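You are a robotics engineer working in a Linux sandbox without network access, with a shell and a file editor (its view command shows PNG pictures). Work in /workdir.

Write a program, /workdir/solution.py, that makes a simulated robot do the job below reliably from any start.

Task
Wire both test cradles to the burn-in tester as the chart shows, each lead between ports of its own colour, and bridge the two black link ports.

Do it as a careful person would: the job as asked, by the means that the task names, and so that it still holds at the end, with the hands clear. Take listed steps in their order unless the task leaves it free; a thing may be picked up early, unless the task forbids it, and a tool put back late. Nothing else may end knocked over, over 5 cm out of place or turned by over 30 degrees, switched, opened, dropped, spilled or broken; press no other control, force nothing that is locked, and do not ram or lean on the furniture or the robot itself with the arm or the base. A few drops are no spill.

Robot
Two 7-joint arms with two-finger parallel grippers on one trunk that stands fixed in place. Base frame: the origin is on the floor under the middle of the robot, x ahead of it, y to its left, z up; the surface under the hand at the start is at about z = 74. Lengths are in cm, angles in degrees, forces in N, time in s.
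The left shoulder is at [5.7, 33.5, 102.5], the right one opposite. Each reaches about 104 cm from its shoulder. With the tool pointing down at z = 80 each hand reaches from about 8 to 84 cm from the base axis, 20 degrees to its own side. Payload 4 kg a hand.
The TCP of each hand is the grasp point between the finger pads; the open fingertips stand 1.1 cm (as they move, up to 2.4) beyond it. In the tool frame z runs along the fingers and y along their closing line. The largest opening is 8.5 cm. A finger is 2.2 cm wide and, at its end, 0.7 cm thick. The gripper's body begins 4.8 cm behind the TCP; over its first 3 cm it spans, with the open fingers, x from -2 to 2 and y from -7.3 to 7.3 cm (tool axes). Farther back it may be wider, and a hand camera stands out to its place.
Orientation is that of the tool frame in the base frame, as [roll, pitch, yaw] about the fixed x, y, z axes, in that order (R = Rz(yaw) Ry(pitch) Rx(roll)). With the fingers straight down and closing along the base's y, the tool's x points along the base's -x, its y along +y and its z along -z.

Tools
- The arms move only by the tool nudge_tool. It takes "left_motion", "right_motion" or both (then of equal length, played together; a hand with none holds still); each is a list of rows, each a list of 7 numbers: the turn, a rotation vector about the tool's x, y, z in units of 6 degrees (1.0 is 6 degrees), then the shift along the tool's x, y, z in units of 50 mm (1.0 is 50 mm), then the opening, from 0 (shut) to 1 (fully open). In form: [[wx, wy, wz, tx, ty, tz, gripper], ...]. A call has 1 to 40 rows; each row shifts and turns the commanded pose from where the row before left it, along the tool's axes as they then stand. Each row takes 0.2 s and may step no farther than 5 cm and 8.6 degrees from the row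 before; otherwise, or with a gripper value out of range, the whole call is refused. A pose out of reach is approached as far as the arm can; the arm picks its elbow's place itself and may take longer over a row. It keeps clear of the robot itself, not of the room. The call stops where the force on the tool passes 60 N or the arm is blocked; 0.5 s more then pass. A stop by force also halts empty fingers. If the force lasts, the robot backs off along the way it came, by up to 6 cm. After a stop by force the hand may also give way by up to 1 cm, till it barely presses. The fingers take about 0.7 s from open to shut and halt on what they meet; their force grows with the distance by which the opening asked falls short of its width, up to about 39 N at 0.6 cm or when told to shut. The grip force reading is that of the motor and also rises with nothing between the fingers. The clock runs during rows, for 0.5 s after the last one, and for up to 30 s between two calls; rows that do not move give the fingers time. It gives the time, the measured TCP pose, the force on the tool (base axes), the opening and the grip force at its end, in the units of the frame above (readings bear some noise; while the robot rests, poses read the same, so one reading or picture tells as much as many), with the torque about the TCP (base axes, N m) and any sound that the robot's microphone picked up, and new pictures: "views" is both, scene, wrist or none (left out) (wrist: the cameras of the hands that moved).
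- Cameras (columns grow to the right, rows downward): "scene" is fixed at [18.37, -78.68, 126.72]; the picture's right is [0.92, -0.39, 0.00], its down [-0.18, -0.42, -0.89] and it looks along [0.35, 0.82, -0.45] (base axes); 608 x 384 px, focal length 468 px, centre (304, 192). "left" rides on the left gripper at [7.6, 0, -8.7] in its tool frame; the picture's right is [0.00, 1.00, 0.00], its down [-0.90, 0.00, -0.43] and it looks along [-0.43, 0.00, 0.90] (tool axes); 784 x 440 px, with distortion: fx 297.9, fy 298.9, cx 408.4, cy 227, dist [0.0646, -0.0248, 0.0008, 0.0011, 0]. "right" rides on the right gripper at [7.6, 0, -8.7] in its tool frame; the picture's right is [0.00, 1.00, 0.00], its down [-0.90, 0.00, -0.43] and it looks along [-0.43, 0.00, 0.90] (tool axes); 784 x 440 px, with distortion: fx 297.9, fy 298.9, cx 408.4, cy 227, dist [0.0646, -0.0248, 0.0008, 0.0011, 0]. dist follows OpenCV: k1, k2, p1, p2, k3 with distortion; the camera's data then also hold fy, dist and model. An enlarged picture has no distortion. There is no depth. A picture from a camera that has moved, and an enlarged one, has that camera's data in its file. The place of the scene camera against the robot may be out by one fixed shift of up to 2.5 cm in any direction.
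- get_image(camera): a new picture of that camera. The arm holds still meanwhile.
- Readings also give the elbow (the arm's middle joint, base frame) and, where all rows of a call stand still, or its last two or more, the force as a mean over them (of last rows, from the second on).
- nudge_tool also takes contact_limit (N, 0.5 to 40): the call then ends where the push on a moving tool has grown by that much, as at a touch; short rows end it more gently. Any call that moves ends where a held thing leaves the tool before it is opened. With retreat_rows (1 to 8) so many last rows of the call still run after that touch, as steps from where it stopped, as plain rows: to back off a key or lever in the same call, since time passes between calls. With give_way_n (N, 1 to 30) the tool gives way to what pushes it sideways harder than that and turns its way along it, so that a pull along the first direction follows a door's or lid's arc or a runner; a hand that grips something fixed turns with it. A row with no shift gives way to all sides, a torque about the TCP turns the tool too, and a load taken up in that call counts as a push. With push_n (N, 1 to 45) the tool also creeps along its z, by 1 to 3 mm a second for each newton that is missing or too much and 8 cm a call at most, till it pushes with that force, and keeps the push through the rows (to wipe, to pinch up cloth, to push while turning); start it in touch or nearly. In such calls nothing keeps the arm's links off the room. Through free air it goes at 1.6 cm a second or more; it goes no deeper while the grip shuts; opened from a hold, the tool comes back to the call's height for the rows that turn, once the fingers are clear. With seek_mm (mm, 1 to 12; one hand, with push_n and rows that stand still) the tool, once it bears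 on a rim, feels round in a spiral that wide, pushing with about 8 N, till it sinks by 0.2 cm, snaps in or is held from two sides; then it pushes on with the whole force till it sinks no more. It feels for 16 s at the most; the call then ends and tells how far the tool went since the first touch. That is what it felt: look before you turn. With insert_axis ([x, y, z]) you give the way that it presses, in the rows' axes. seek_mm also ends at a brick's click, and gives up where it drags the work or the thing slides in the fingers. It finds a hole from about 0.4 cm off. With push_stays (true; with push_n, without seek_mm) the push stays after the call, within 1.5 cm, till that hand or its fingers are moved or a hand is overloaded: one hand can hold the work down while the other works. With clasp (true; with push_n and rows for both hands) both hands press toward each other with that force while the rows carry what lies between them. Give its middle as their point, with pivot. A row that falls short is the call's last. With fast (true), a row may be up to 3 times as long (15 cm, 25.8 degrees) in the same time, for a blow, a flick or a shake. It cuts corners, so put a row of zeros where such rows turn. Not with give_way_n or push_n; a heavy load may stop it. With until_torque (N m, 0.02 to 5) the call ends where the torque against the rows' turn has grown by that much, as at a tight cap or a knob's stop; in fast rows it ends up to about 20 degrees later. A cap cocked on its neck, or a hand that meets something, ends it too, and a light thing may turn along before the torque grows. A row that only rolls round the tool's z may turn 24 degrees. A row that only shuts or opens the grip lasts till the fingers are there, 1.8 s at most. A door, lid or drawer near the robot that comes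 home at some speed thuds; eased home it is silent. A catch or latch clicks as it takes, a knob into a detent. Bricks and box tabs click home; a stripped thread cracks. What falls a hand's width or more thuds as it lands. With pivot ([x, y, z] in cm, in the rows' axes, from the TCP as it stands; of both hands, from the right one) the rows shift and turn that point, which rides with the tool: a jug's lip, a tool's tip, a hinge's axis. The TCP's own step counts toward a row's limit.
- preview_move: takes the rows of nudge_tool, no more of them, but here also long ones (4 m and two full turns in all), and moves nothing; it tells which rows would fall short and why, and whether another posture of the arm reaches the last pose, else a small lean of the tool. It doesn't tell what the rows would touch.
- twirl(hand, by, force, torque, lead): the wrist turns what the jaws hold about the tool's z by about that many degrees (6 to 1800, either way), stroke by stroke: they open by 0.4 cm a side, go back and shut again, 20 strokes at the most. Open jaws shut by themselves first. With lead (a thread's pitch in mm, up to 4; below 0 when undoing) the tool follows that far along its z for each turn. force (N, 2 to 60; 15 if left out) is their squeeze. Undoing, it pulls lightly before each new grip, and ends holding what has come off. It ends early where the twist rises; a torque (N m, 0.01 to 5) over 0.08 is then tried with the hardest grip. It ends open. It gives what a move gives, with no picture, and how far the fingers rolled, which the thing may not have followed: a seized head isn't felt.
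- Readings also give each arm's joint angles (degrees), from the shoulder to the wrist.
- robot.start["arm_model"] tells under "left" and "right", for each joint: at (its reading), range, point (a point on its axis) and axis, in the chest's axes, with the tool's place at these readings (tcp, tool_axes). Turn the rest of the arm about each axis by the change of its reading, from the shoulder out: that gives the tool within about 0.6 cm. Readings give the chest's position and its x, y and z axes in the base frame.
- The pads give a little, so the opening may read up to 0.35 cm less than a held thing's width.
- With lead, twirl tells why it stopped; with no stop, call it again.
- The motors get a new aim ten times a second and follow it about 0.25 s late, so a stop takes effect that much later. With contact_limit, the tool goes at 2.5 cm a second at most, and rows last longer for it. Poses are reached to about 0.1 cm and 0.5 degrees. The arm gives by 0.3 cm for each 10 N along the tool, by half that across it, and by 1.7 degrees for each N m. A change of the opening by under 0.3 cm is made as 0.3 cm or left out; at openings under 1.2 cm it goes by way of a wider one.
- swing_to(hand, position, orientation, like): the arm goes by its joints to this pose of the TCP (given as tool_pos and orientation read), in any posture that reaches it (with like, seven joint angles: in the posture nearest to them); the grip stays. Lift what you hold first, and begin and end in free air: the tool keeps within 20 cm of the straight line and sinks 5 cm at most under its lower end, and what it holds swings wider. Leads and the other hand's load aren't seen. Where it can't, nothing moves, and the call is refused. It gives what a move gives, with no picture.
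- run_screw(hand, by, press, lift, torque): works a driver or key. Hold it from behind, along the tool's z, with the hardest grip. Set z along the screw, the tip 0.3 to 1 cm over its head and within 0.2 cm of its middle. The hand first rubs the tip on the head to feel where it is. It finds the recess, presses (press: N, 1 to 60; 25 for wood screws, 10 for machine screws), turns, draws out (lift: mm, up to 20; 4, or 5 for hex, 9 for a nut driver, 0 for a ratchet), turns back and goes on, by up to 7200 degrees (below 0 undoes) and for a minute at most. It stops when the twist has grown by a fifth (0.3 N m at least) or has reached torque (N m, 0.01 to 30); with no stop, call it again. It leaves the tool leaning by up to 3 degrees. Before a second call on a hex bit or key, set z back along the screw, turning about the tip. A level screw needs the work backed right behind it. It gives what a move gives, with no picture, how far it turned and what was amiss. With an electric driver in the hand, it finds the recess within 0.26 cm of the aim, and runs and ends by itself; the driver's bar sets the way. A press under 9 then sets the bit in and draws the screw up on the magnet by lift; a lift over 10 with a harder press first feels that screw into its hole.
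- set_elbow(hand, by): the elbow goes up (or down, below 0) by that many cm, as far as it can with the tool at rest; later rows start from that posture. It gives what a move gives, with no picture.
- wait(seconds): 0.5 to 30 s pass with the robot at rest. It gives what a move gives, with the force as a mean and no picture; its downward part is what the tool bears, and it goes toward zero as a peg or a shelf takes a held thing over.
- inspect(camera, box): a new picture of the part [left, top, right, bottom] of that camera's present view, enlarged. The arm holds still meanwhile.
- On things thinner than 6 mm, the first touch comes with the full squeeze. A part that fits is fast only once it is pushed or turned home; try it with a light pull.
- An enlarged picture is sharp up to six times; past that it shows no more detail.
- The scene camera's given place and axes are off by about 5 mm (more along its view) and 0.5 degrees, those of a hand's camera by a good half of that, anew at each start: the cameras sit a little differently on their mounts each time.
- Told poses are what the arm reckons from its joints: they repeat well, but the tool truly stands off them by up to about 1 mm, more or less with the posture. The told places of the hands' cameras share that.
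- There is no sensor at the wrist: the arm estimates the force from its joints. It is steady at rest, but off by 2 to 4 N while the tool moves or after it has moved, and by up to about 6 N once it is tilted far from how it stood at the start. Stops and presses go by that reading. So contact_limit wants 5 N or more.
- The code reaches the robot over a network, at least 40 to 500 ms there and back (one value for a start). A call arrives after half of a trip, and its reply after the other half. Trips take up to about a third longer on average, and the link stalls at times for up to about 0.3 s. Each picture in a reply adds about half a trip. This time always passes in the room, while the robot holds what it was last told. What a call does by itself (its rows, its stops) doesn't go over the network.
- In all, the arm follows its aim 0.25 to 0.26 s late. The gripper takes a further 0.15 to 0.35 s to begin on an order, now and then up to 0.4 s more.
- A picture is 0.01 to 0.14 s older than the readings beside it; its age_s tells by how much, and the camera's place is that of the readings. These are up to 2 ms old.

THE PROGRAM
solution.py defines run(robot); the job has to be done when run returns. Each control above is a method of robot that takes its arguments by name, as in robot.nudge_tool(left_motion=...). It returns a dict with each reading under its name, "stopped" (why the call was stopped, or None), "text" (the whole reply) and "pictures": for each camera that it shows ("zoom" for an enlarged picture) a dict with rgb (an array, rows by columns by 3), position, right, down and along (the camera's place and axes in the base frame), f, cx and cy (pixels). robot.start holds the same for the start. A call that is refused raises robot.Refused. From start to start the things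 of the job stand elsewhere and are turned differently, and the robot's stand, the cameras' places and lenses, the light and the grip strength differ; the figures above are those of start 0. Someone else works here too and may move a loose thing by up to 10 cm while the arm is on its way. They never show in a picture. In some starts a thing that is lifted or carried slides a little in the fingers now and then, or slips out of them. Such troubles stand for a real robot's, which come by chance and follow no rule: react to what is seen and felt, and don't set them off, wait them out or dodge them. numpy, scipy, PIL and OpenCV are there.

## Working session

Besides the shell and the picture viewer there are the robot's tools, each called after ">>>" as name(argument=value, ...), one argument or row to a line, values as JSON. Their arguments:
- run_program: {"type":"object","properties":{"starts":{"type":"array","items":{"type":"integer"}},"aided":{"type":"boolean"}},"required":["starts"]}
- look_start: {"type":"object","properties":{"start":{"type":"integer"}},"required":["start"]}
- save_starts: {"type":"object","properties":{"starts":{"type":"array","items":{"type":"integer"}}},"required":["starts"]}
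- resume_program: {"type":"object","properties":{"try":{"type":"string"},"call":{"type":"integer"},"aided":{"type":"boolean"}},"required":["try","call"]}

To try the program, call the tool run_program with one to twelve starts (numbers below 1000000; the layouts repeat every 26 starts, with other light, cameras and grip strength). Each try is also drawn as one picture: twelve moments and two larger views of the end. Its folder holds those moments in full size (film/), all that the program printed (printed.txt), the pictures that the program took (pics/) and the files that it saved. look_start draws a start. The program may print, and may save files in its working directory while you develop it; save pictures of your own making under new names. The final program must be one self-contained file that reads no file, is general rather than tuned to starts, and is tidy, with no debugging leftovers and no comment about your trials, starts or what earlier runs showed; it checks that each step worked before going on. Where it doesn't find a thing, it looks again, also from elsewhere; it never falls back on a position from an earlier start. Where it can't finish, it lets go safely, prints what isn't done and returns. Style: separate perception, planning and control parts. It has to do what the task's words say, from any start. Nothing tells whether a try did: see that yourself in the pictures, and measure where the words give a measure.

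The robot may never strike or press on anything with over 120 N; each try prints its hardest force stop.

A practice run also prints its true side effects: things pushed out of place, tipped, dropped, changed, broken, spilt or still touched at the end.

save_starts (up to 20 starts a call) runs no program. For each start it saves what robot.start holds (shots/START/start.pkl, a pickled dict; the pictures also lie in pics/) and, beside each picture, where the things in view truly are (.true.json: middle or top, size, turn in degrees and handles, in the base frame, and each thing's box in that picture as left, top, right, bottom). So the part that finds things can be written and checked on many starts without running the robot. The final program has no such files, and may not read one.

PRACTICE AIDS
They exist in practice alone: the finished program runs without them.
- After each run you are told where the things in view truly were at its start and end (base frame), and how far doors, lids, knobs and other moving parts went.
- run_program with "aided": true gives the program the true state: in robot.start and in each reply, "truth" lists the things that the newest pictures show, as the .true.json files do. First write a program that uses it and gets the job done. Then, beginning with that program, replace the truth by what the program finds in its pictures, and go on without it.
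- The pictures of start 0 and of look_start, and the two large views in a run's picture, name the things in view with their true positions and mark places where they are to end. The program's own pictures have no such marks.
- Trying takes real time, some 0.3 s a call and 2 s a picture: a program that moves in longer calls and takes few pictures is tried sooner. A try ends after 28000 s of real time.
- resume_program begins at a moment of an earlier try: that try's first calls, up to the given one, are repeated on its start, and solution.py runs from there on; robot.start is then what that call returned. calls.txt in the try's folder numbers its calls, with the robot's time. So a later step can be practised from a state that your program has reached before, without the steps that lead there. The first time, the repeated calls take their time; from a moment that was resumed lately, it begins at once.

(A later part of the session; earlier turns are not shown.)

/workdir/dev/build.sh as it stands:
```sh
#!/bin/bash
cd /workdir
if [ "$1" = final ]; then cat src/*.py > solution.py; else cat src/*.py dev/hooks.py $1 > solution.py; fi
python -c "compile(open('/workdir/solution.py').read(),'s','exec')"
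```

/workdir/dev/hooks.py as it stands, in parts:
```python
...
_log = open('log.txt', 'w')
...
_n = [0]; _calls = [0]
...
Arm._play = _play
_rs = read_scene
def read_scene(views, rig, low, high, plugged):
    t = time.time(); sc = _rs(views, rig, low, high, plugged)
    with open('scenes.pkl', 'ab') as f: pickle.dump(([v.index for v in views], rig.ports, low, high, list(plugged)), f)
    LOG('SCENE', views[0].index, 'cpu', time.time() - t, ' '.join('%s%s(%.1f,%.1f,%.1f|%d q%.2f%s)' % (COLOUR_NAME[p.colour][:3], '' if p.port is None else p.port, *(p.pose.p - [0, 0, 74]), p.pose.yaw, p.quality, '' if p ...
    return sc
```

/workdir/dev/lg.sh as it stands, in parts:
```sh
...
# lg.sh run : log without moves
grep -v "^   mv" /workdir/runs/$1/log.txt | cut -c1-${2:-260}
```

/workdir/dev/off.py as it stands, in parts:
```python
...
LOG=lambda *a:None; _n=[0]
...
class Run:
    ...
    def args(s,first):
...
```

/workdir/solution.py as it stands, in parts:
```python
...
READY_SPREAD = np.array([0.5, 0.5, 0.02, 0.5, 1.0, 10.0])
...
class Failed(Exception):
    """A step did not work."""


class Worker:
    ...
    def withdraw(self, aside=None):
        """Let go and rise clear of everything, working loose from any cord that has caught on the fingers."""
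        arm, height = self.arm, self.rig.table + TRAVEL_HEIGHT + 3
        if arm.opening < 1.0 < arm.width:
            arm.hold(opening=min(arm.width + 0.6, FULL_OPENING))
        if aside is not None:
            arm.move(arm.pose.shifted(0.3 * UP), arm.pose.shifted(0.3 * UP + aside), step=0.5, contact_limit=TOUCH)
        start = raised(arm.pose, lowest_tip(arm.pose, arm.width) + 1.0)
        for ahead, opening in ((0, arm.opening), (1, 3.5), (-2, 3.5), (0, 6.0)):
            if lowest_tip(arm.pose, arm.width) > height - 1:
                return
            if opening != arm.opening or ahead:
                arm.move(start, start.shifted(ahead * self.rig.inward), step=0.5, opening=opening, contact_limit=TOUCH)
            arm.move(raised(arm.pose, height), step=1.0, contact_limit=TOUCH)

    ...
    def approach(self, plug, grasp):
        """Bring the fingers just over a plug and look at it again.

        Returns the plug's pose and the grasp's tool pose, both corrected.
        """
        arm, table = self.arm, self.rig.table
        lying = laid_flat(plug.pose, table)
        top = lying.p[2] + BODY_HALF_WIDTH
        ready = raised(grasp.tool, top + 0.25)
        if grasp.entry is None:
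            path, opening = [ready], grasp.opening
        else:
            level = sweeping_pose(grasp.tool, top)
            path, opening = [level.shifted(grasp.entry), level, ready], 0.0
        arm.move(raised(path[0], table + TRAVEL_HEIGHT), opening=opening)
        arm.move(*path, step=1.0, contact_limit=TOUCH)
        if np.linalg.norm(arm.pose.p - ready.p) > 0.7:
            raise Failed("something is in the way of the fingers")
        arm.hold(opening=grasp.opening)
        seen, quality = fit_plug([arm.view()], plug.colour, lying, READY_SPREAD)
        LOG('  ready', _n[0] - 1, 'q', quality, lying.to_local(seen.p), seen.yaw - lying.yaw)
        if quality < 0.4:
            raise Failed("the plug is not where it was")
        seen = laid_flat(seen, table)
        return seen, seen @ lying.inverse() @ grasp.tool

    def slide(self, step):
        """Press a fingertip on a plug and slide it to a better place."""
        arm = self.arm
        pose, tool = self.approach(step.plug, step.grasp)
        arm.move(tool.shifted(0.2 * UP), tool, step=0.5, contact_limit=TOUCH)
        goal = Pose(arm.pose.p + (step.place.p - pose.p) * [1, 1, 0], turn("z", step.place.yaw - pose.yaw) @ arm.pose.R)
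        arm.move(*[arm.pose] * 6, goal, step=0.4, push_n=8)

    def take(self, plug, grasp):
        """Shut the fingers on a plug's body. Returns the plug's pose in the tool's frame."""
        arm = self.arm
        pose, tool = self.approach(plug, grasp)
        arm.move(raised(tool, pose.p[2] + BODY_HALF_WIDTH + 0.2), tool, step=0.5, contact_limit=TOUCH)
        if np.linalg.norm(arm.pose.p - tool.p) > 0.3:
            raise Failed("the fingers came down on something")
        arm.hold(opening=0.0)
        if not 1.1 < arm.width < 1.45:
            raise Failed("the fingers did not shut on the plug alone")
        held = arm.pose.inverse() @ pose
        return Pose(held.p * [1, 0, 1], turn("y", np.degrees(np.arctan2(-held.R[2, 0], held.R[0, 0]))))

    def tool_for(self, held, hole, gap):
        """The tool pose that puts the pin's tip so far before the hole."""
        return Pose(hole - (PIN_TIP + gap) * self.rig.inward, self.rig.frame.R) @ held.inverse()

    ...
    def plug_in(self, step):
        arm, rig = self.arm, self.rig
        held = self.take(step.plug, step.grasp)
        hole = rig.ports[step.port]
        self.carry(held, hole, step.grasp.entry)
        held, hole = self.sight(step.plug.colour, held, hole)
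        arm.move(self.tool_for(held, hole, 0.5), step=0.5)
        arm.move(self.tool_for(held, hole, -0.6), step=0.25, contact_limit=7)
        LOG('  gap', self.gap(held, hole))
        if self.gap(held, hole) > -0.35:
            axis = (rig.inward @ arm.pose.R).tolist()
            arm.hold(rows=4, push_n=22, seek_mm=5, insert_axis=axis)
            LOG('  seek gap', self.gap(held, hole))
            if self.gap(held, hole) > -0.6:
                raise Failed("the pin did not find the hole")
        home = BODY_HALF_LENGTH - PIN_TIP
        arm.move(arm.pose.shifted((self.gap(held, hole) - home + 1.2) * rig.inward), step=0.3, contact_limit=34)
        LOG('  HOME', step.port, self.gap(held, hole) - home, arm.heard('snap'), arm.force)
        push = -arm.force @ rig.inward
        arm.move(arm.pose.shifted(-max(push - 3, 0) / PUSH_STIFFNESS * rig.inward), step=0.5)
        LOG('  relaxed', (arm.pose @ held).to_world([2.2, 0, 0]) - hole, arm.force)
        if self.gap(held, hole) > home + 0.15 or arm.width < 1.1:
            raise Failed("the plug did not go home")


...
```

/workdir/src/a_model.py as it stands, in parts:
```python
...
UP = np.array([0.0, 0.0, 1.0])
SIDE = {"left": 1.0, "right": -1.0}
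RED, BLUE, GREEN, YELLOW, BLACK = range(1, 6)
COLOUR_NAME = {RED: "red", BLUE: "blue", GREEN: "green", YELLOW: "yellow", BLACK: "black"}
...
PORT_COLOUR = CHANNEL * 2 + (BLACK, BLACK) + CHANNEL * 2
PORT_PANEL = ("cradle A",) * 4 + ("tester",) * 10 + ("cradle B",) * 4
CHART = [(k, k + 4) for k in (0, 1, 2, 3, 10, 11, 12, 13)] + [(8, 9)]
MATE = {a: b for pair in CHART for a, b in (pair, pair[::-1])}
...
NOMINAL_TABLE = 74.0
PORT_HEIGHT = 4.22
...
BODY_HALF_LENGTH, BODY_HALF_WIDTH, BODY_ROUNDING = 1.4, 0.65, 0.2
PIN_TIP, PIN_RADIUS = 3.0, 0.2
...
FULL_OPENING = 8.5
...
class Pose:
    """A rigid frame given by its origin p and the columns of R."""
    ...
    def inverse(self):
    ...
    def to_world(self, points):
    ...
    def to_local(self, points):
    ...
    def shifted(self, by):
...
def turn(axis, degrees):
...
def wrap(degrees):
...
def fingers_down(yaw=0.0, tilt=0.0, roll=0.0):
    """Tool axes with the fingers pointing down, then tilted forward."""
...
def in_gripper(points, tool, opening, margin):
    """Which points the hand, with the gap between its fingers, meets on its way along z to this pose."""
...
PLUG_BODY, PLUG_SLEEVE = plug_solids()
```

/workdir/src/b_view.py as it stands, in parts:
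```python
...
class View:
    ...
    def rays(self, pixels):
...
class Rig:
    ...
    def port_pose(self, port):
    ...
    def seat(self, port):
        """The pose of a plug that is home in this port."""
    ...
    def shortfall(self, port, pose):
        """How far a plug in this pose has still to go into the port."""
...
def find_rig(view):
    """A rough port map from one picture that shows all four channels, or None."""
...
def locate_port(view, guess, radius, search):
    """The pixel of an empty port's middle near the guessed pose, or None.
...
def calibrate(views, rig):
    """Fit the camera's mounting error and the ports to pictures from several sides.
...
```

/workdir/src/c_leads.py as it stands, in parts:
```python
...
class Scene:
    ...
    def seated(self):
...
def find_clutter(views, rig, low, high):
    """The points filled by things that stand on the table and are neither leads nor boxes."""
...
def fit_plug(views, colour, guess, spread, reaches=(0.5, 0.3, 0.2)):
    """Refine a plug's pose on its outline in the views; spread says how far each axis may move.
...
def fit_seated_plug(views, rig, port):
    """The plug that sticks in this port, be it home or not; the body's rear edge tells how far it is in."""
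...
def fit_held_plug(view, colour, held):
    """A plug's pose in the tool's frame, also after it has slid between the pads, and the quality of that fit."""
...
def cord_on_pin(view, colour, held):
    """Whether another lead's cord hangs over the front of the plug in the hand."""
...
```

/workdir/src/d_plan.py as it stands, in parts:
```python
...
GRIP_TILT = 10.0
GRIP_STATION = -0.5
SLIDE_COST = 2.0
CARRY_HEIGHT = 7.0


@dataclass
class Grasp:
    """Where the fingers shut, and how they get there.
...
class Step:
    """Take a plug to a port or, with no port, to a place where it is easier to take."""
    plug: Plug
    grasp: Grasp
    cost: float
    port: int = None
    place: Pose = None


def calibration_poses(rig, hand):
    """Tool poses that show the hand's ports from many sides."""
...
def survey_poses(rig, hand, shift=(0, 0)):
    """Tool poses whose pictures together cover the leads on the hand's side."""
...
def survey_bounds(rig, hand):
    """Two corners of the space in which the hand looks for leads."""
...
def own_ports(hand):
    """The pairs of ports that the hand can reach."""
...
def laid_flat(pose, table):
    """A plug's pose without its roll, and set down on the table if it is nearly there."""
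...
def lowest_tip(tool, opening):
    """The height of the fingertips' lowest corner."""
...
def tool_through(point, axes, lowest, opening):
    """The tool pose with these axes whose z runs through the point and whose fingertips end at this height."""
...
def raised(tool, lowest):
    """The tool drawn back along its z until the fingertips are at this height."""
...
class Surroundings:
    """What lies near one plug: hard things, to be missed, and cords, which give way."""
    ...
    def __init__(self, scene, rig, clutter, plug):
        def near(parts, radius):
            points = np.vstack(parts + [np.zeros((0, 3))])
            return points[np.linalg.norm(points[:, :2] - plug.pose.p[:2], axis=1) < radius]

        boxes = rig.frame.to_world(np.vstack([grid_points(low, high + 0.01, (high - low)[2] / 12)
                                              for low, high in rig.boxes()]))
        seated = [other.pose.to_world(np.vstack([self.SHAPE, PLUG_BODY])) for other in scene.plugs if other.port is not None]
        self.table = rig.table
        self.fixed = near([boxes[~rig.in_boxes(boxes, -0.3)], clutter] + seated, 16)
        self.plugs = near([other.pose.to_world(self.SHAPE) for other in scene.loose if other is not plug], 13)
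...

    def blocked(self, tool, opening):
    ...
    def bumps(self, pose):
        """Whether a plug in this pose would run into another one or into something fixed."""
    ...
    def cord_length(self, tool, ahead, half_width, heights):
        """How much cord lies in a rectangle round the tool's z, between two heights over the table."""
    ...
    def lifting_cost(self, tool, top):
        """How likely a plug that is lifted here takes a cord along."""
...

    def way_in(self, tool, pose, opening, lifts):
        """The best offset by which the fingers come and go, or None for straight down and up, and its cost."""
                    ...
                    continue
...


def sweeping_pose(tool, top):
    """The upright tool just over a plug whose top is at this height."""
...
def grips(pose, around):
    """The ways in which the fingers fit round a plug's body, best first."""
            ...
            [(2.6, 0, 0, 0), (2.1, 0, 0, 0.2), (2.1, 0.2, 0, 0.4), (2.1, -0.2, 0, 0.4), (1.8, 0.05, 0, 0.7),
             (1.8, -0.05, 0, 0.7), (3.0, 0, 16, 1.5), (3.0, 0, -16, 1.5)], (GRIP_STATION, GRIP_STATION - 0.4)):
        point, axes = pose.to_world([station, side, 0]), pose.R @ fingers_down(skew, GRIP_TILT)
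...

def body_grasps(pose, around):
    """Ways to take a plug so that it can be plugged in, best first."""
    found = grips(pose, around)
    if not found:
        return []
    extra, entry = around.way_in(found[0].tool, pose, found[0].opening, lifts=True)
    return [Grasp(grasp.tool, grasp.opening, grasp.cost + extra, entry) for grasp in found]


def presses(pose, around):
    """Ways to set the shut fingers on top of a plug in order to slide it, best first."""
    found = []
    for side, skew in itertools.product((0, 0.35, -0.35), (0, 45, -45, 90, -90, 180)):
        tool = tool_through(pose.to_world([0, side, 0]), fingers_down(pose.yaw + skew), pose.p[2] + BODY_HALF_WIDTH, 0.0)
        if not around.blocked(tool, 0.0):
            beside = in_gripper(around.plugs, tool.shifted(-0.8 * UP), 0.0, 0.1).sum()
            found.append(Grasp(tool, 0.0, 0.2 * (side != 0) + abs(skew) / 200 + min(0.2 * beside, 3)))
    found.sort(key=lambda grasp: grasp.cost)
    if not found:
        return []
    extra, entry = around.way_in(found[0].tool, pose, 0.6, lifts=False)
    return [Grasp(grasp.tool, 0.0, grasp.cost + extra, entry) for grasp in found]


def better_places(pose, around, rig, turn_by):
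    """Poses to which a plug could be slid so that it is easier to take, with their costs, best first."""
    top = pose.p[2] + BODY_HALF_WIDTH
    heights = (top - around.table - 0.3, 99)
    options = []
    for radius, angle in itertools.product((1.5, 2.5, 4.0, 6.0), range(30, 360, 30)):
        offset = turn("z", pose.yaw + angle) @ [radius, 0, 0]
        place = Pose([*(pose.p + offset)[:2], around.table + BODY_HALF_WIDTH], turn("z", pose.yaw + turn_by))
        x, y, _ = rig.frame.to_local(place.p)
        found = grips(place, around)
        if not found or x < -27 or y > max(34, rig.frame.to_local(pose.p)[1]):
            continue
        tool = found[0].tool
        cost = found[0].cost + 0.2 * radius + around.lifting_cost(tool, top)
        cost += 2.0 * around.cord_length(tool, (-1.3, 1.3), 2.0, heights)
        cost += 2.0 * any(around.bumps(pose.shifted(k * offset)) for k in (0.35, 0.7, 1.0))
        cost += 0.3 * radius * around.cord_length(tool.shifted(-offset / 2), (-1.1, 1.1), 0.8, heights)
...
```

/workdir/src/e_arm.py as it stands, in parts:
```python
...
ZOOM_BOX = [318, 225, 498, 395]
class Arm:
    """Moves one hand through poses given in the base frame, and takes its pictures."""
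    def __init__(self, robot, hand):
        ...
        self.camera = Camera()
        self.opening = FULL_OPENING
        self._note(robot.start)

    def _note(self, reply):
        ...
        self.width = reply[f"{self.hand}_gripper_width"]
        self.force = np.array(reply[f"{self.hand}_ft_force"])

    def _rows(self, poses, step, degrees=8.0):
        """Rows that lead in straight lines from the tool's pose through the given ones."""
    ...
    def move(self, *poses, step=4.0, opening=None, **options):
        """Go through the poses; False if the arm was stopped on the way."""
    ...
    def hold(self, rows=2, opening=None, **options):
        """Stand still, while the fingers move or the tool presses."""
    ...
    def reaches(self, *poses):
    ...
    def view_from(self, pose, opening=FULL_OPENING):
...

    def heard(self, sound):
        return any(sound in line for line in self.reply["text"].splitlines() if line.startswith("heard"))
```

```bash
cd /workdir && python - <<'E'
p='src/d_plan.py'; s=open(p).read()
s=s.replace('''CARRY_HEIGHT = 7.0
''','''CARRY_HEIGHT = 7.0
# The shape of a cord that hangs between two ports: distance from the panel, and share of the way to the middle.
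HANGING_CORD = np.array([(3, 0.0), (6, 0.03), (10, 0.17), (14, 0.45), (17, 0.77), (18.2, 1.0)])
''',1)
s=s.replace('''    """Take a plug to a port or, with no port, to a place where it is easier to take."""
    plug: Plug
    grasp: Grasp
    cost: float
    port: int = None
    place: Pose = None
''','''    """Take a plug to a port, or slide it to a place where it is easier to take.

    With a port, the place is where the plug is laid down if it will not go in.
    """
    plug: Plug
    grasp: Grasp
    cost: float
    port: int
    place: Pose


@dataclass
class Opening:
    """A way to begin a lead: the plug, its port, its own cost and the harm that it does to each other lead."""
    plug: Plug
    port: int
    cost: float
    harm: dict
''',1)
# surroundings: leave the plug itself out of the seated ones
s=s.replace('''        seated = [other.pose.to_world(np.vstack([self.SHAPE, PLUG_BODY])) for other in scene.plugs if other.port is not None]
''','''        seated = [other.pose.to_world(np.vstack([self.SHAPE, PLUG_BODY])) for other in scene.seated.values()]
''')
a=s.index('    def way_in('); b=s.index('def sweeping_pose')
s=s[:a]+'''    def ways_in(self, tool, pose, opening, lifts):
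        """A few different offsets by which the fingers come and go (None: straight down and up), with their costs."""
        top = pose.p[2] + BODY_HALF_WIDTH
        heights = (top - self.table - 0.3, 99)
        straight = 2.0 * self.cord_length(tool, (-1.3, 1.3), opening / 2 + 0.7, heights)
        straight += lifts * self.lifting_cost(tool, top)
        level, options = sweeping_pose(tool, top), []
        for radius, angle in itertools.product((1.2, 2.0, 3.0, 4.2, 5.5) if straight > 0.8 else (2.0,), range(0, 360, 30)):
            offset = turn("z", tool.yaw + angle) @ [radius, 0, 0]
            if any(self.blocked(level.shifted(k * offset), 0.0) for k in (1.0, 0.5, 0.0)):
                continue
            cost = 0.7 + 0.2 * radius + 2.0 * self.cord_length(level.shifted(offset), (-1.3, 1.3), 1.2, heights)
            cost += 0.15 * max(radius - 2, 0) * self.cord_length(level.shifted(offset / 2), (-1.1, 1.1), 0.8, heights)
            if lifts:
                cost += self.lifting_cost(tool.shifted(offset), top) + 0.3 * max(np.cos(np.radians(angle)), 0)
                cost += 1.0 * (self.bumps(pose.shifted(offset)) or self.blocked(tool.shifted(offset), 1.3))
                cost += 9.0 * in_gripper(self.fixed, tool.shifted(offset), 1.3, 0.2).any()
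            options.append((cost, offset))
        return [(straight, None)] + cheapest_apart(options, lambda offset: offset)


def cheapest_apart(options, position, count=3):
    """The few cheapest of some (cost, thing) options whose positions lie well apart."""
    chosen = []
    for cost, thing in sorted(options, key=lambda option: option[0]):
        if len(chosen) < count and all(np.linalg.norm(position(thing) - position(other)) > 1.9 for _, other in chosen):
            chosen.append((cost, thing))
    return chosen


'''+s[b:]
s=s.replace('''             (1.8, -0.05, 0, 0.7), (3.0, 0, 16, 1.5), (3.0, 0, -16, 1.5)], (GRIP_STATION, GRIP_STATION - 0.4)):''','''             (1.8, -0.05, 0, 0.7), (3.0, 0, 14, 1.2), (3.0, 0, -14, 1.2), (3.6, 0, 28, 1.8), (3.6, 0, -28, 1.8)],
            (GRIP_STATION, GRIP_STATION - 0.4)):''')
a=s.index('def body_grasps')
s=s[:a]+'''def body_grasps(pose, around):
    """Ways to take a plug so that it can be plugged in."""
    found = grips(pose, around)
    ways = around.ways_in(found[0].tool, pose, found[0].opening, lifts=True) if found else []
    return [Grasp(grasp.tool, grasp.opening, grasp.cost + extra, entry) for grasp in found for extra, entry in ways]


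def presses(pose, around):
    """Ways to set the shut fingers on top of a plug in order to slide it."""
    found = []
    for side, skew in itertools.product((0, 0.35, -0.35), (0, 45, -45, 90, -90, 135, -135, 180)):
        tool = tool_through(pose.to_world([0, side, 0]), fingers_down(pose.yaw + skew), pose.p[2] + BODY_HALF_WIDTH, 0.0)
        if abs(tool.yaw) < 130 and not around.blocked(tool, 0.0):
            beside = in_gripper(around.plugs, tool.shifted(-0.8 * UP), 0.0, 0.1).sum()
            found.append(Grasp(tool, 0.0, 0.2 * (side != 0) + abs(skew) / 200 + min(0.2 * beside, 3)))
    found.sort(key=lambda grasp: grasp.cost)
    ways = around.ways_in(found[0].tool, pose, 0.6, lifts=False) if found else []
    return [Grasp(grasp.tool, 0.0, grasp.cost + extra, entry) for grasp in found for extra, entry in ways]


def swing(point, port, rig):
    """The heading to which its cord turns a plug at this point once the lead's other plug is in the port."""
    x, y, _ = rig.port_pose(port).to_local(point)
    return np.degrees(np.arctan2(0.8 * y + 4 * np.tanh(y), 22 + x))


def awkwardness(heading, hand):
    """The cost of a plug's heading; the wrist turns far outward but only a little way inward."""
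    outward = SIDE[hand] * wrap(heading)
    return np.clip((-outward - 45) / 10, 0, 3) + np.clip((outward - 110) / 10, 0, 3)


def better_places(plug, pose, around, rig, hand):
    """A few poses to which a plug could be slid so that it is easier to take, with their costs."""
    top = around.table + 2 * BODY_HALF_WIDTH
    heights = (2 * BODY_HALF_WIDTH - 0.3, 99)
    anchor = None if plug.partner is None else plug.partner.port
    heading = wrap(pose.yaw - rig.yaw)
    options = []
    for radius, angle in itertools.product((1.5, 2.5, 4.0, 6.0, 8.5), range(0, 360, 30)):
        offset = turn("z", pose.yaw + angle) @ [radius, 0, 0]
        if anchor is not None:
            turn_by = swing(pose.p + offset, anchor, rig) - swing(pose.p, anchor, rig)
        else:
            turn_by = -np.clip(heading, -60, 60) * (awkwardness(heading, hand) > 0)
        place = Pose([*(pose.p + offset)[:2], around.table + BODY_HALF_WIDTH], turn("z", pose.yaw + turn_by))
        x, y, _ = rig.frame.to_local(place.p)
        if not -27 < x < -4.5 or y > max(34, rig.frame.to_local(pose.p)[1]):
            continue
        found = grips(place, around)
        if found:
            tool = found[0].tool
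            cost = found[0].cost + 0.2 * radius + around.lifting_cost(tool, top) + awkwardness(heading + turn_by, hand)
            cost += 2.0 * around.cord_length(tool, (-1.3, 1.3), 2.0, heights)
            cost += 2.0 * any(around.bumps(pose.shifted(k * offset)) for k in (0.35, 0.7, 1.0))
            cost += 0.3 * radius * around.cord_length(tool.shifted(-offset / 2), (-1.1, 1.1), 0.8, heights)
            options.append((cost, place))
    return cheapest_apart(options, lambda place: place.p)


def covering(pair, plug, rig):
    """How much the cord between a pair of ports would hang over a loose plug."""
    depth = np.linspace(HANGING_CORD[0, 0], HANGING_CORD[-1, 0], 30)
    share = np.interp(depth, *HANGING_CORD.T)[:, None] / 2
    cord = np.vstack([rig.ports[a] + share * (rig.ports[b] - rig.ports[a]) - depth[:, None] * rig.inward
                      for a, b in (pair, pair[::-1])])
    x, y, _ = laid_flat(plug.pose, rig.table).to_local(cord).T
    return 1.5 * np.exp(-(np.hypot(np.maximum(abs(x - 0.7) - 2.2, 0), y).min() / 1.6) ** 2)


def free_leads(scene, rig, hand):
    """For each empty pair of ports that the hand serves, the two plugs of the loose lead that belongs there."""
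    def offset(plug):
        return SIDE[hand] * rig.frame.to_local((plug.pose.p + plug.partner.pose.p) / 2)[1]

    leads = {}
    for pair in own_ports(hand):
        colour = PORT_COLOUR[pair[0]]
        plugs = [plug for plug in scene.loose if plug.colour == colour and plug.partner and plug.partner.port is None]
        contested = colour != BLACK and not any(plug.colour == colour for plug in scene.seated.values())
        if plugs and not set(pair) & set(scene.seated):
            plug = max(plugs, key=offset)
            if offset(plug) > -3 or len(plugs) > 2 or not contested:
                leads[pair] = (plug, plug.partner)
    return leads


def openings(pair, leads, rig, hand):
    """The ways to begin one lead.

    If its left plug goes to the left port, the cord hangs without a loop. When
    one plug is in, the cord's spring swings the other forward and away from it.
    """
    for (first, second), port in itertools.product((leads[pair], leads[pair][::-1]), pair):
        side = np.sign((second.pose.p - first.pose.p) @ rig.leftward)
        looped = (side > 0) != (port == pair[1])
        clearance = side * (second.pose.p - rig.ports[port]) @ rig.leftward
        cost = 2.0 * looped + 0.4 * (side != SIDE[hand]) + np.clip(1.5 - clearance / 1.5, 0, 3.5)
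        cost += 0.7 * awkwardness(swing(second.pose.p, port, rig), hand)
        harm = {other: 1.5 * looped for other in leads if other != pair}
        for other in harm:
            for plug in leads[other]:
                x, y, _ = (plug.pose.p - second.pose.p) @ rig.frame.R
                harm[other] += covering(pair, plug, rig) + (-5 < x < 8 and side * y > 0) * np.clip((7 - side * y) / 2, 0, 1.5)
        yield Opening(first, port, cost, harm)


def regrets(ways, effort):
    """For each (lead, opening), how much dearer the best order that starts with it is than the best of all."""
    def cost(way, later):
        return way.cost + sum(way.harm[lead] for lead in later)

    def rest(leads):
        return min(sum(min(cost(way, order[k + 1:]) + effort[way.plug] for way in ways[lead])
                       for k, lead in enumerate(order)) for order in itertools.permutations(leads))

    best = rest(list(ways))
    for lead in ways:
        others = [other for other in ways if other != lead]
        least = min(effort[way.plug] for way in ways[lead])
        yield from ((way, cost(way, others) + rest(others) + least - best - 0.7 * least) for way in ways[lead])


class Planner:
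    """Lists what one hand could do next in a scene, and remembers what it has tried."""

    def __init__(self, rig, clutter, hand):
        self.rig, self.clutter, self.hand = rig, clutter, hand
        self.tried = []

    def steps(self, scene, home):
        """The possible steps, best first; home are the ports whose plugs are known to be home."""
        own = np.ravel(own_ports(self.hand))
        leads = free_leads(scene, self.rig, self.hand)
        begun = [(plug, MATE[plug.partner.port], -8.0) for plug in scene.loose if plug.partner
                 and plug.partner.port in own and MATE[plug.partner.port] not in scene.seated]
        free = [plug for lead in leads.values() for plug in lead]
        poses = {plug: laid_flat(plug.pose, self.rig.table) for plug in free + [goal[0] for goal in begun]}
        around = {plug: Surroundings(scene, self.rig, self.clutter, plug) for plug in poses}
        grasps = {plug: body_grasps(poses[plug], around[plug]) for plug in poses}
        effort = {plug: min([grasp.cost for grasp in grasps[plug]] + [4.0]) for plug in poses}
        ways = {pair: list(openings(pair, leads, self.rig, self.hand)) for pair in leads}
        goals = begun + [(way.plug, way.port, cost) for way, cost in regrets(ways, effort)]

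        steps = [self._reseating(plug) for port, plug in scene.seated.items() if port in own and port not in home]
        for plug, port, cost in goals:
            for grasp in grasps[plug]:
                aside = -2.0 * poses[plug].R[:, 0] * [1, 1, 0] if grasp.entry is None else grasp.entry
                steps.append(Step(plug, grasp, cost + grasp.cost, port, poses[plug].shifted(aside)))
        to_slide = {plug: cost + SLIDE_COST for plug, _, cost in sorted(goals, key=lambda goal: goal[2])[1::-1]}
        to_slide.update({plug: -3.0 for plug in free if self._hemmed_in(poses[plug], around[plug])})
        for plug, cost in to_slide.items():
            places = better_places(plug, poses[plug], around[plug], self.rig, self.hand)
            steps += [Step(plug, grasp, cost + extra + grasp.cost, None, place)
                      for grasp in presses(poses[plug], around[plug]) for extra, place in places]
        return sorted(steps, key=lambda step: step.cost + self._penalty(step))

    @staticmethod
    def _hemmed_in(pose, around):
        tool = tool_through(pose.to_world([GRIP_STATION, 0, 0]), pose.R @ fingers_down(0, GRIP_TILT),
                            pose.p[2] - BODY_HALF_WIDTH + 0.2, 2.1)
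        return around.blocked(tool, 2.1)

    def _reseating(self, plug):
        tool = tool_through(plug.pose.to_world([GRIP_STATION, 0, 0]), plug.pose.R @ fingers_down(0, GRIP_TILT),
                            plug.pose.p[2] - BODY_HALF_WIDTH + 0.2, 1.9)
        place = plug.pose.shifted(-6.0 * self.rig.inward - (PORT_HEIGHT - BODY_HALF_WIDTH) * UP)
        return Step(plug, Grasp(tool, 1.9, 0.0), -6.0, plug.port, place)

    def _penalty(self, step):
        """Steps that resemble earlier ones with the same plug, which cannot have worked, count for less."""
        def way(one):
            entry = np.zeros(3) if one.grasp.entry is None else one.grasp.entry
            return np.concatenate([entry, one.place.p * (one.port is None)])

        penalty = 0.0
        for old in self.tried:
            moved = np.linalg.norm(old.plug.pose.p - step.plug.pose.p)
            if old.plug.colour == step.plug.colour and (old.port is None) == (step.port is None):
                alike = moved < 1.2 and np.linalg.norm(way(old) - way(step)) < 1.5
                penalty += 2.0 * alike + 1.0 * (moved < 1.2) + 0.6 * (moved < 3 or moved < 7 and step.port is None)
        return penalty


'''
open(p,'w').write(s)

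p='src/e_arm.py'; s=open(p).read()
s=s.replace('''        self.opening = FULL_OPENING
        self._note''','''        self.opening = FULL_OPENING
        self.snaps = 0
        self._note''')
s=s.replace('''        self.force = np.array(reply[f"{self.hand}_ft_force"])
''','''        self.force = np.array(reply[f"{self.hand}_ft_force"])
        self.snaps += any(line.startswith("heard") and "snap" in line for line in reply["text"].splitlines())
''')
s=s[:s.index('\n    def heard')]+'\n\n'
open(p,'w').write(s)
E
cat > src/f_job.py <<'E'
# ======================================================================
# Control: handling plugs
# ======================================================================

TOUCH = 9.0
TRAVEL_HEIGHT = 11.0
PUSH_STIFFNESS = 20.0
AIM_BIAS = -0.07 * UP
HOME_GAP = BODY_HALF_LENGTH - PIN_TIP


class Failed(Exception):
    """A step did not work."""


class Handler:
    """Carries out single steps with one arm, checking each part of them."""

    def __init__(self, arm, rig):
        self.arm, self.rig = arm, rig

    def can_do(self, step):
        tool = step.grasp.tool
        goal = step.place if step.port is None else self.rig.seat(step.port).shifted(self.rig.inward)
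        return self.arm.reaches(raised(tool, self.rig.table + TRAVEL_HEIGHT), tool,
                                goal @ laid_flat(step.plug.pose, self.rig.table).inverse() @ tool)

    def carry_out(self, step):
        """Do a step and leave the hand empty and clear; raises Failed if the step did not work."""
        try:
            if step.port is None:
                self.slide(step)
            else:
                self.plug_in(step)
        finally:
            self.withdraw()

    def withdraw(self):
        """Let go and rise clear of everything, working loose from any cord that has caught on the fingers."""
        arm, height = self.arm, self.rig.table + TRAVEL_HEIGHT + 3
        if arm.opening < 1.0 and arm.width > 0.3:
            arm.hold(opening=min(arm.width + 0.6, FULL_OPENING))
        start = raised(arm.pose, lowest_tip(arm.pose, arm.width) + 1.0)
        for ahead, opening in ((0, arm.opening), (1, 3.5), (-2, 3.5), (0, 6.0)):
            if lowest_tip(arm.pose, arm.width) > height - 1:
                return
            if opening != arm.opening or ahead:
                LOG('NOTE snag', ahead)
                arm.move(start, start.shifted(ahead * self.rig.inward), step=0.5, opening=opening, contact_limit=TOUCH)
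            arm.move(raised(arm.pose, height), step=1.0, contact_limit=TOUCH)

    def approach(self, plug, grasp):
        """Bring the fingers just over a plug and look at it again.

        Returns the plug's pose and the grasp's tool pose, both corrected.
        """
        arm, table = self.arm, self.rig.table
        lying = laid_flat(plug.pose, table)
        top = lying.p[2] + BODY_HALF_WIDTH
        ready = raised(grasp.tool, top + 0.25)
        if grasp.entry is None:
            path, opening = [ready], grasp.opening
        else:
            level = sweeping_pose(grasp.tool, top)
            path, opening = [level.shifted(grasp.entry), level, ready], 0.0
        arm.move(raised(path[0], table + TRAVEL_HEIGHT), opening=opening)
        arm.move(*path, step=1.0, contact_limit=TOUCH)
        if np.linalg.norm(arm.pose.p - ready.p) > 0.7:
            raise Failed("something is in the way of the fingers")
        arm.hold(opening=grasp.opening)
        if plug.port is not None:
            return lying, grasp.tool
        seen, quality = fit_plug([arm.view()], plug.colour, lying, READY_SPREAD)
        LOG('  ready', _n[0] - 1, 'q', quality, lying.to_local(seen.p), seen.yaw - lying.yaw)
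        if quality < 0.4:
            raise Failed("the plug is not where it was")
        seen = laid_flat(seen, table)
        return seen, seen @ lying.inverse() @ grasp.tool

    def slide(self, step):
        """Press a fingertip on a plug and slide it to a better place."""
        arm = self.arm
        pose, tool = self.approach(step.plug, step.grasp)
        arm.move(tool.shifted(0.2 * UP), tool, step=0.5, contact_limit=TOUCH)
        goal = Pose(arm.pose.p + (step.place.p - pose.p) * [1, 1, 0], turn("z", step.place.yaw - pose.yaw) @ arm.pose.R)
        arm.move(*[arm.pose] * 6, goal, step=0.4, push_n=8)

    def take(self, plug, grasp):
        """Shut the fingers on a plug's body. Returns the plug's pose in the tool's frame."""
        arm = self.arm
        pose, tool = self.approach(plug, grasp)
        arm.move(raised(tool, pose.p[2] + BODY_HALF_WIDTH + 0.2), tool, step=0.5, contact_limit=TOUCH)
        if np.linalg.norm(arm.pose.p - tool.p) > 0.3:
            raise Failed("the fingers came down on something")
        arm.hold(opening=0.0)
        if not 1.1 < arm.width < 1.45:
            raise Failed("the fingers did not shut on the plug alone")
        held = arm.pose.inverse() @ pose
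        return Pose(held.p * [1, 0, 1], turn("y", np.degrees(np.arctan2(-held.R[2, 0], held.R[0, 0]))))

    def plug_in(self, step):
        """Take a plug and push it home in its port; if it will not go in, lay it down again."""
        colour, hole = step.plug.colour, self.rig.ports[step.port]
        held = self.take(step.plug, step.grasp)
        snaps = self.arm.snaps
        try:
            if step.plug.port is None:
                held = self.lift(colour, held, step.grasp.entry)
                self.carry(held, hole)
                held = self.enter(colour, held, hole)
            self.push_home(step.port, held, snaps)
        except Failed:
            self.lay_down(held, step.place)
            raise

    def travel(self, *poses):
        """Move with a plug in the hand."""
        if not self.arm.move(*poses, step=1.0, contact_limit=TOUCH + 3):
            raise Failed("the plug was held back on the way")
        if self.arm.width < 0.9:
            raise Failed("the plug slipped out")

    def look_at_plug(self, colour, held):
        """A close view of the hand, and the plug's pose between the fingers."""
        view = self.arm.view(ZOOM_BOX)
        seen, quality = fit_held_plug(view, colour, held)
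        LOG('  sight', view.index, 'q', quality, (held.inverse() @ seen).p, Rotation.from_matrix(held.R.T @ seen.R).as_rotvec(degrees=True))
        return view, seen if quality > 0.4 else held

    def lift(self, colour, held, aside):
        """Raise the plug; if a cord comes up with it, go down again and draw the plug out backward."""
        arm = self.arm
        low = arm.pose.shifted(0.2 * UP)
        path = [low] if aside is None else [low, low.shifted(aside)]
        for _ in range(3):
            self.travel(*path, raised(path[-1], self.rig.table + CARRY_HEIGHT))
            view, held = self.look_at_plug(colour, held)
            if not cord_on_pin(view, colour, held):
                return held
            LOG('NOTE cord on pin', view.index)
            low = path[-1].shifted(max(0.0, self.rig.table + BODY_HALF_WIDTH + 0.2 - (path[-1] @ held).p[2]) * UP)
            path = [low, low.shifted(-3.0 * (low @ held).R[:, 0] * [1, 1, 0])]
        raise Failed("a cord hangs over the plug")

    def tool_for(self, held, hole, gap):
        """The tool pose that puts the pin's tip so far before the hole."""
        return Pose(hole + AIM_BIAS - (PIN_TIP + gap) * self.rig.inward, self.rig.frame.R) @ held.inverse()

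    def gap(self, held, hole):
        return (hole - (self.arm.pose @ held).to_world([PIN_TIP, 0, 0])) @ self.rig.inward

    def off_the_panels(self, held):
        """The tool's pose, drawn back if need be until the plug is well clear of the panels."""
        pose = self.arm.pose
        return pose.shifted(-max(0, self.rig.frame.to_local((pose @ held).p)[0] + 4.5) * self.rig.inward)

    def overhead(self, tool):
        return tool.shifted((self.rig.table + CARRY_HEIGHT - lowest_tip(tool, self.arm.width)) * UP)

    def carry(self, held, hole):
        """Take the plug over the others and bring it down in front of the hole."""
        goal = self.tool_for(held, hole, 1.2)
        self.travel(self.off_the_panels(held), self.overhead(goal), goal)

    def enter(self, colour, held, mapped):
        """Aim the pin at the hole, both seen in one picture, and set it in. Returns the plug's pose in the tool."""
        arm, rig = self.arm, self.rig
        for _ in range(3):
            view, held = self.look_at_plug(colour, held)
            if cord_on_pin(view, colour, held):
                raise Failed("a cord hangs over the plug")
            pixel, hole = locate_port(view, Pose(mapped, rig.frame.R), 0.5, 0.45), mapped
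            if pixel is not None:
                ray = view.rays(pixel)
                hole = view.pose.p + ray * ((mapped - view.pose.p) @ rig.inward) / (ray @ rig.inward)
            LOG('  hole', None if pixel is None else hole - mapped)
            arm.move(self.tool_for(held, hole, 0.5), step=0.5, contact_limit=TOUCH)
            arm.move(self.tool_for(held, hole, -0.6), step=0.25, contact_limit=7)
            LOG('  gap', self.gap(held, hole))
            if self.gap(held, hole) > -0.35:
                arm.hold(rows=4, push_n=12, seek_mm=5, insert_axis=(rig.inward @ arm.pose.R).tolist())
                LOG('  seek gap', self.gap(held, hole))
            if self.gap(held, hole) < -0.35 and arm.width > 0.9:
                return held
            self.travel(arm.pose.shifted(-0.6 * rig.inward), self.tool_for(held, mapped, 1.2))
        raise Failed("the pin did not find the hole")

    def push_home(self, port, held, snaps):
        """Push until the plug lies against the panel and has snapped in, or withstands a light pull."""
        arm, inward, hole = self.arm, self.rig.inward, self.rig.ports[port]
        fast = False
        for overshoot, limit in ((1.2, 34), (2.0, 40), (2.0, 40)):
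            arm.move(arm.pose.shifted((self.gap(held, hole) - HOME_GAP + overshoot) * inward), step=0.3, contact_limit=limit)
            LOG('  HOME', port, self.gap(held, hole) - HOME_GAP, arm.snaps > snaps, arm.force)
            arm.move(arm.pose.shifted(-max(-arm.force @ inward - 3, 0) / PUSH_STIFFNESS * inward), step=0.5)
            felt = self.gap(held, hole) - HOME_GAP
            seen = self.rig.shortfall(port, fit_seated_plug([arm.view(ZOOM_BOX)], self.rig, port).pose)
            LOG('  relaxed', _n[0] - 1, felt, seen, arm.force)
            if (fast or arm.snaps > snaps) and (felt < 0.12 or seen < 0.15):
                return
            snaps = arm.snaps
            fast = not arm.move(arm.pose.shifted(-(0.9 - felt) * inward), step=0.2, contact_limit=10)
        raise Failed("the plug did not go home")

    def lay_down(self, held, place):
        """Draw the plug out of any port and set it down on the table."""
        arm = self.arm
        if arm.width < 0.9:
            return
        for _ in range(2):
            arm.move(self.off_the_panels(held), step=0.4)
        goal = place.shifted(0.2 * UP) @ held.inverse()
        if np.linalg.norm((arm.pose.p - goal.p)[:2]) > 4:
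            arm.move(self.overhead(arm.pose), self.overhead(goal), step=1.0, contact_limit=2 * TOUCH)
        else:
            goal = goal.shifted((arm.pose.p - goal.p) * [1, 1, 0])
        arm.move(goal, step=0.8, contact_limit=TOUCH)


# ======================================================================
# Control: the job
# ======================================================================

SURVEY_SHIFTS = ((0, 0), (-3, 4), (2, -4), (-6, 0))
STEPS_PER_TURN = 30
TURNS = 2
COME_OUT = 0.28


class Worker:
    """One arm with its own map of the ports, which wires the leads on its side."""

    def __init__(self, robot, hand):
        self.arm, self.hand = Arm(robot, hand), hand
        self.ports = set(np.ravel(own_ports(hand)).tolist())
        self.rig = self.planner = None

    def park(self):
        self.arm.move(Pose([45, 40 * SIDE[self.hand], NOMINAL_TABLE + 28], fingers_down(0, 10)), opening=FULL_OPENING)

    def look_for_rig(self):
        for x, y, z in ((46, 6, 24), (44, 0, 28), (44, 14, 28), (38, 6, 30), (52, 6, 28)):
            rig = find_rig(self.arm.view_from(Pose([x, y * SIDE[self.hand], NOMINAL_TABLE + z], fingers_down(0, 30))))
            if rig is not None:
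                return rig
        return None

    def map_ports(self, rough):
        """Calibrate the camera on the ports; True if the ports on this side were seen well."""
        views = []
        for shift in (0, 2):
            views += [self.arm.view_from(pose.shifted(shift * UP)) for pose in calibration_poses(rough, self.hand)]
            error, rig, support = calibrate(views, rough)
            LOG('CAL', error, rig.frame.p, support)
            if sum(support[port] >= 2 for port in self.ports) >= 8:
                self.arm.camera.mount_error, self.rig = error, rig
                return True
        return False

    def survey(self, doubt):
        poses = survey_poses(self.rig, self.hand, SURVEY_SHIFTS[doubt])
        first = np.argmin([np.linalg.norm(pose.p - self.arm.pose.p) for pose in poses])
        views = [self.arm.view_from(pose) for pose in poses[first:] + poses[:first]]
        low, high = survey_bounds(self.rig, self.hand)
        if self.planner is None:
            self.planner = Planner(self.rig, find_clutter(views, self.rig, low, high), self.hand)
        return read_scene(views, self.rig, low, high, doubt)

    def work(self, home):
        """Plug in leads until this side is done or nothing more can be done; home is kept up to date."""
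        handler, doubt = Handler(self.arm, self.rig), 0
        for _ in range(STEPS_PER_TURN):
            scene = self.survey(doubt)
            LOG('OUT', *[(port, port in scene.seated and round(self.rig.shortfall(port, scene.seated[port].pose), 2)) for port in self.ports & home if port not in scene.seated or self.rig.shortfall(port, scene.seated[port].pose) > 0.2])
            home -= {port for port in self.ports if port not in scene.seated
                     or self.rig.shortfall(port, scene.seated[port].pose) > COME_OUT}
            if self.ports <= home:
                return
            steps = self.planner.steps(scene, home)
            step = first_possible(steps, handler.can_do)
            if step is None:
                LOG('NOSTEP', len(steps))
                doubt += 1
                if doubt == len(SURVEY_SHIFTS):
                    return
                continue
            doubt = 0
            LOG('STEP', COLOUR_NAME[step.plug.colour], step.plug.pose.p, round(step.plug.pose.yaw), 'port', step.port, 'cost', step.cost, step.grasp.cost, 'open', step.grasp.opening, 'tip', lowest_tip(step.grasp.tool, 1.3) - self.rig.table, 'entry', step.grasp.entry, 'place', step.place.p, 'rank', [s is step for s in steps].index(True))
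            self.planner.tried.append(step)
            try:
                handler.carry_out(step)
                home |= {step.port} - {None}
            except Failed as reason:
                LOG('FAILED', reason)


def first_possible(steps, can_do):
    """The first step that the arm can reach; steps that differ little from one out of reach are passed over."""
    refused = set()
    for step in steps:
        key = (step.plug, step.port, round(step.grasp.tool.yaw), step.port is None and round(step.place.yaw))
        if key not in refused and len(refused) < 60:
            if can_do(step):
                return step
            refused.add(key)
    return None


def wire_all(workers, home):
    """Let the hands take turns until all ports are wired."""
    for worker in workers[::-1]:
        rig = worker.look_for_rig() if worker is workers[0] else worker.park()
    if rig is None:
        workers[0].park()
        rig = workers[1].look_for_rig()
        workers[1].park()
    if rig is None:
        return
    for worker in workers * TURNS:
        if not worker.ports <= home:
            if worker.rig is not None or worker.map_ports(rig):
                rig = worker.rig
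                worker.work(home)
            worker.park()


def run(robot):
    workers, home = [Worker(robot, hand) for hand in SIDE], set()
    wire_all(workers, home)
    missing = [f"{COLOUR_NAME[PORT_COLOUR[a]]} from {PORT_PANEL[a]} to {PORT_PANEL[b]}"
               for a, b in CHART if not {a, b} <= home]
    print("Not wired: " + "; ".join(missing) if missing else "All nine leads are plugged in.")
E
python - <<'E'
p='/workdir/dev/hooks.py'; s=open(p).read()
a=s.index('_rs = read_scene')
s=s[:a]+'''_rs = read_scene
def read_scene(views, rig, low, high, doubt):
    t = time.time(); sc = _rs(views, rig, low, high, doubt)
    with open('scenes.pkl', 'ab') as f: pickle.dump(([v.index for v in views], rig.ports, low, high, doubt), f)
    LOG('SCENE', views[0].index, 'cpu', time.time() - t, 'wall', int(_wall()), ' '.join('%s%s(%.1f,%.1f,%.1f|%d q%.2f%s)' % (COLOUR_NAME[p.colour][:3], '' if p.port is None else p.port, *(p.pose.p - [0, 0, 74]), p.pose.yaw, p.quality, '' if p.partner else ' single') for p in sc.plugs if p.port is None))
    return sc
def _wall(): return os.fstat(_log.fileno()).st_mtime % 100000
_ps = Planner.steps
def _steps(self, scene, home):
    t = time.time(); r = _ps(self, scene, home); LOG('  plan cpu', time.time() - t, len(r))
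    with open('plans.pkl', 'ab') as f: pickle.dump((_n[0], self.clutter, set(home), self.hand), f)
    return r
Planner.steps = _steps
'''
open(p,'w').write(s)
E
cd dev && cat > t8.py <<'E'
from off import *
for n,I in(('009_start20',[9,57,80]),('009_start24',[9,49]),('009_start0',[9])):
    R=Run(n)
    for i in I:
        views,rig,low,high,pl=R.args(i); sc=read_scene(views,rig,low,high,0); t=time.time()
        P=Planner(rig,np.zeros((0,3)),'left'); st=P.steps(sc,set(pl)); print(n,i,'%.1fs'%(time.time()-t),len(st)); seen=set()
        for s in st:
            k=(s.plug,s.port)
            if k not in seen and len(seen)<5:
                seen.add(k); print('   ',COLOUR_NAME[s.plug.colour],s.plug.pose.p[:2],round(s.plug.pose.yaw),s.port,'%.1f g%.1f'%(s.cost,s.grasp.cost),s.grasp.entry,s.place.p[:2] if s.port is None else '')
E
python t8.py
```

```text
009_start20 9 0.8s 1828
    green [49.7  41.02] 15 None -2.7 g0.0 None [50.76 42.08]
    yellow [58.46 18.  ] -6 None -2.5 g0.0 None [59.94 20.01]
    blue [57.23 16.74] -7 None -1.6 g0.2 None [63.19 16.07]
    red [57.49 29.72] -2 4 0.0 g0.0 None 
    black [58.23  9.57] -13 8 0.4 g0.0 None 
009_start20 57 0.5s 688
    yellow [58.43 17.98] -7 None -1.3 g0.9 [-0.72 -0.96  0.  ] [58.89 21.95]
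    blue [57.21 16.74] -7 None -1.2 g0.2 None [53.52 15.2 ]
    blue [56.84 13.58] -4 5 0.1 g0.2 None 
    yellow [58.95 26.13] 8 3 3.4 g0.9 [-0.17  1.19  0.  ] 
    blue [56.84 13.58] -4 1 4.8 g0.2 None 
009_start20 80 0.7s 716
    yellow [55.79 19.68] -99 7 0.1 g0.2 None 
    yellow [55.79 19.68] -99 None 2.2 g0.0 None [54.31 19.92]
    yellow [61.18 25.13] -12 3 2.2 g1.3 [1.35 1.47 0.  ] 
    yellow [61.18 25.13] -12 None 3.4 g0.0 None [62.61 25.58]
    yellow [55.79 19.68] -99 3 5.6 g0.2 None 
009_start24 9 0.8s 1856
    blue [57.25 12.02] -17 None -2.7 g0.0 None [57.67 13.46]
    black [57.68 10.37] 3 None -1.8 g0.2 None [56.99  9.04]
    yellow [60.52 23.45] 33 7 0.0 g0.0 None 
    black [56.97  6.38] 2 9 0.0 g0.0 None 
    green [64.26 38.55] 10 6 1.0 g0.0 None 
009_start24 49 0.7s 808
    green [66.03 41.81] 56 None -3.6 g0.2 None [61.28 34.77]
    black [57.67 10.35] 2 None -1.8 g0.2 None [56.96  9.02]
    blue [57.62 11.72] -5 None -1.6 g0.2 None [63.59 11.2 ]
    blue [58.78 14.63] 18 None -0.0 g1.1 [-1.34 -1.49  0.  ] [50.47 16.41]
    black [57.    6.38] 2 9 1.7 g0.0 None 
009_start0 9 0.6s 1788
    black [52.99  1.22] 1 8 0.0 g0.0 None 
    red [55.25 19.52] 9 4 0.0 g0.2 None 
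    yellow [53.91 12.13] 0 7 0.4 g0.0 None 
    green [54.13 28.97] -16 6 0.5 g0.0 None 
    red [55.69 23.67] 11 0 0.9 g0.0 None 
```

```bash
cd /workdir && dev/build.sh && cat > dev/sum.py <<'E'
import sys,glob,re
# sum.py prefix [-v] : steps and anything unusual (only unusual steps without -v)
V='-v' in sys.argv
for d in sorted(glob.glob(f'/workdir/runs/{sys.argv[1]}*')):
    rows=[]; first=None; t=0; n=0; slides=0; w0=w1=None; last=''
    for l in open(d+'/log.txt'):
        l=l.rstrip()
        if l.startswith('   mv'): t=float(l.split()[3])
        if l.startswith('SCENE'):
            first=l.split()[1]; w1=int(l.split()[5]); w0=w0 or w1
        elif l.startswith('STEP'):
            m=re.match(r'STEP (\w+) \[(.*?), (.*?), (.*?)\] (\S+) port (\S+) cost (\S+) (\S+) open (\S+) tip (\S+) entry (.*) place \[(.*?), (.*?), .* rank (\d+)',l)
            c,x,y,z,yaw,port,cost,gc,op,tip,en,px,py,rank=m.groups(); n+=1; slides+=port=='None'
            rows.append([f'{first} {c[:3]}({float(x):.0f},{float(y):.0f}|{yaw})>'+(port if port!="None" else f'({float(px):.0f},{float(py):.0f})')+f' g{float(gc):.1f}'+('' if en=='None' else ' e'+re.sub(r'(\.\d)\d',r'\1',en.replace(', 0.0]',']').replace(' ','')))+(f' r{rank}' if rank!='0' else ''),''])
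        elif not rows: continue
        elif l.startswith('  ready'):
            m=re.search(r'q (\S+) \[(.*?), (.*?),',l)
            if m and (float(m[1])<0.55 or abs(float(m[2]))>0.4 or abs(float(m[3]))>0.4): rows[-1][1]+=f' rq{m[1]}({m[2]},{m[3]})'
        elif l.startswith('  sight'):
            m=re.search(r'sight (\d+) q (\S+) \[(.*?), (.*?), (.*?)\] \[.*?, (.*?),',l)
            if float(m[2])<0.5 or abs(float(m[3]))>0.3 or abs(float(m[5]))>0.2 or abs(float(m[6]))>3: rows[-1][1]+=f' s{m[1]}q{m[2]}({m[3]},{m[5]},{m[6]})'
        elif l.startswith('  hole None'): rows[-1][1]+=' nohole'
        elif l.startswith('  seek'): rows[-1][1]+=' SEEK'+l.split()[-1]
        elif l.startswith('  HOME'): last=l.split()[3]
        elif l.startswith('  relaxed'):
            p=l.split()
            if abs(float(p[2]))>0.2 or float(p[2])>0.12 or last!='True': rows[-1][1]+=f' home{p[1]}({p[2]},{p[3]}){last[0]}'
        elif l.startswith(('FAILED','NOSTEP','NOTE','OUT (')): rows[-1][1]+=' '+l
        elif 'passed its limit' in l: rows[-1][1]+=' FORCESTOP'
    pr=open(d+'/printed.txt').read().strip().split('\n')[-1][:150] if glob.glob(d+'/printed.txt') else '?'
    print('==',d.split('/')[-1],'L%d'%(int(d.split('start')[-1])%26),n,'steps',slides,'slides','t',t,'wall',w0,w1,pr)
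    for a,b in rows:
        if V or b: print(' ',a+b)
E
```

```text
(no output)
```

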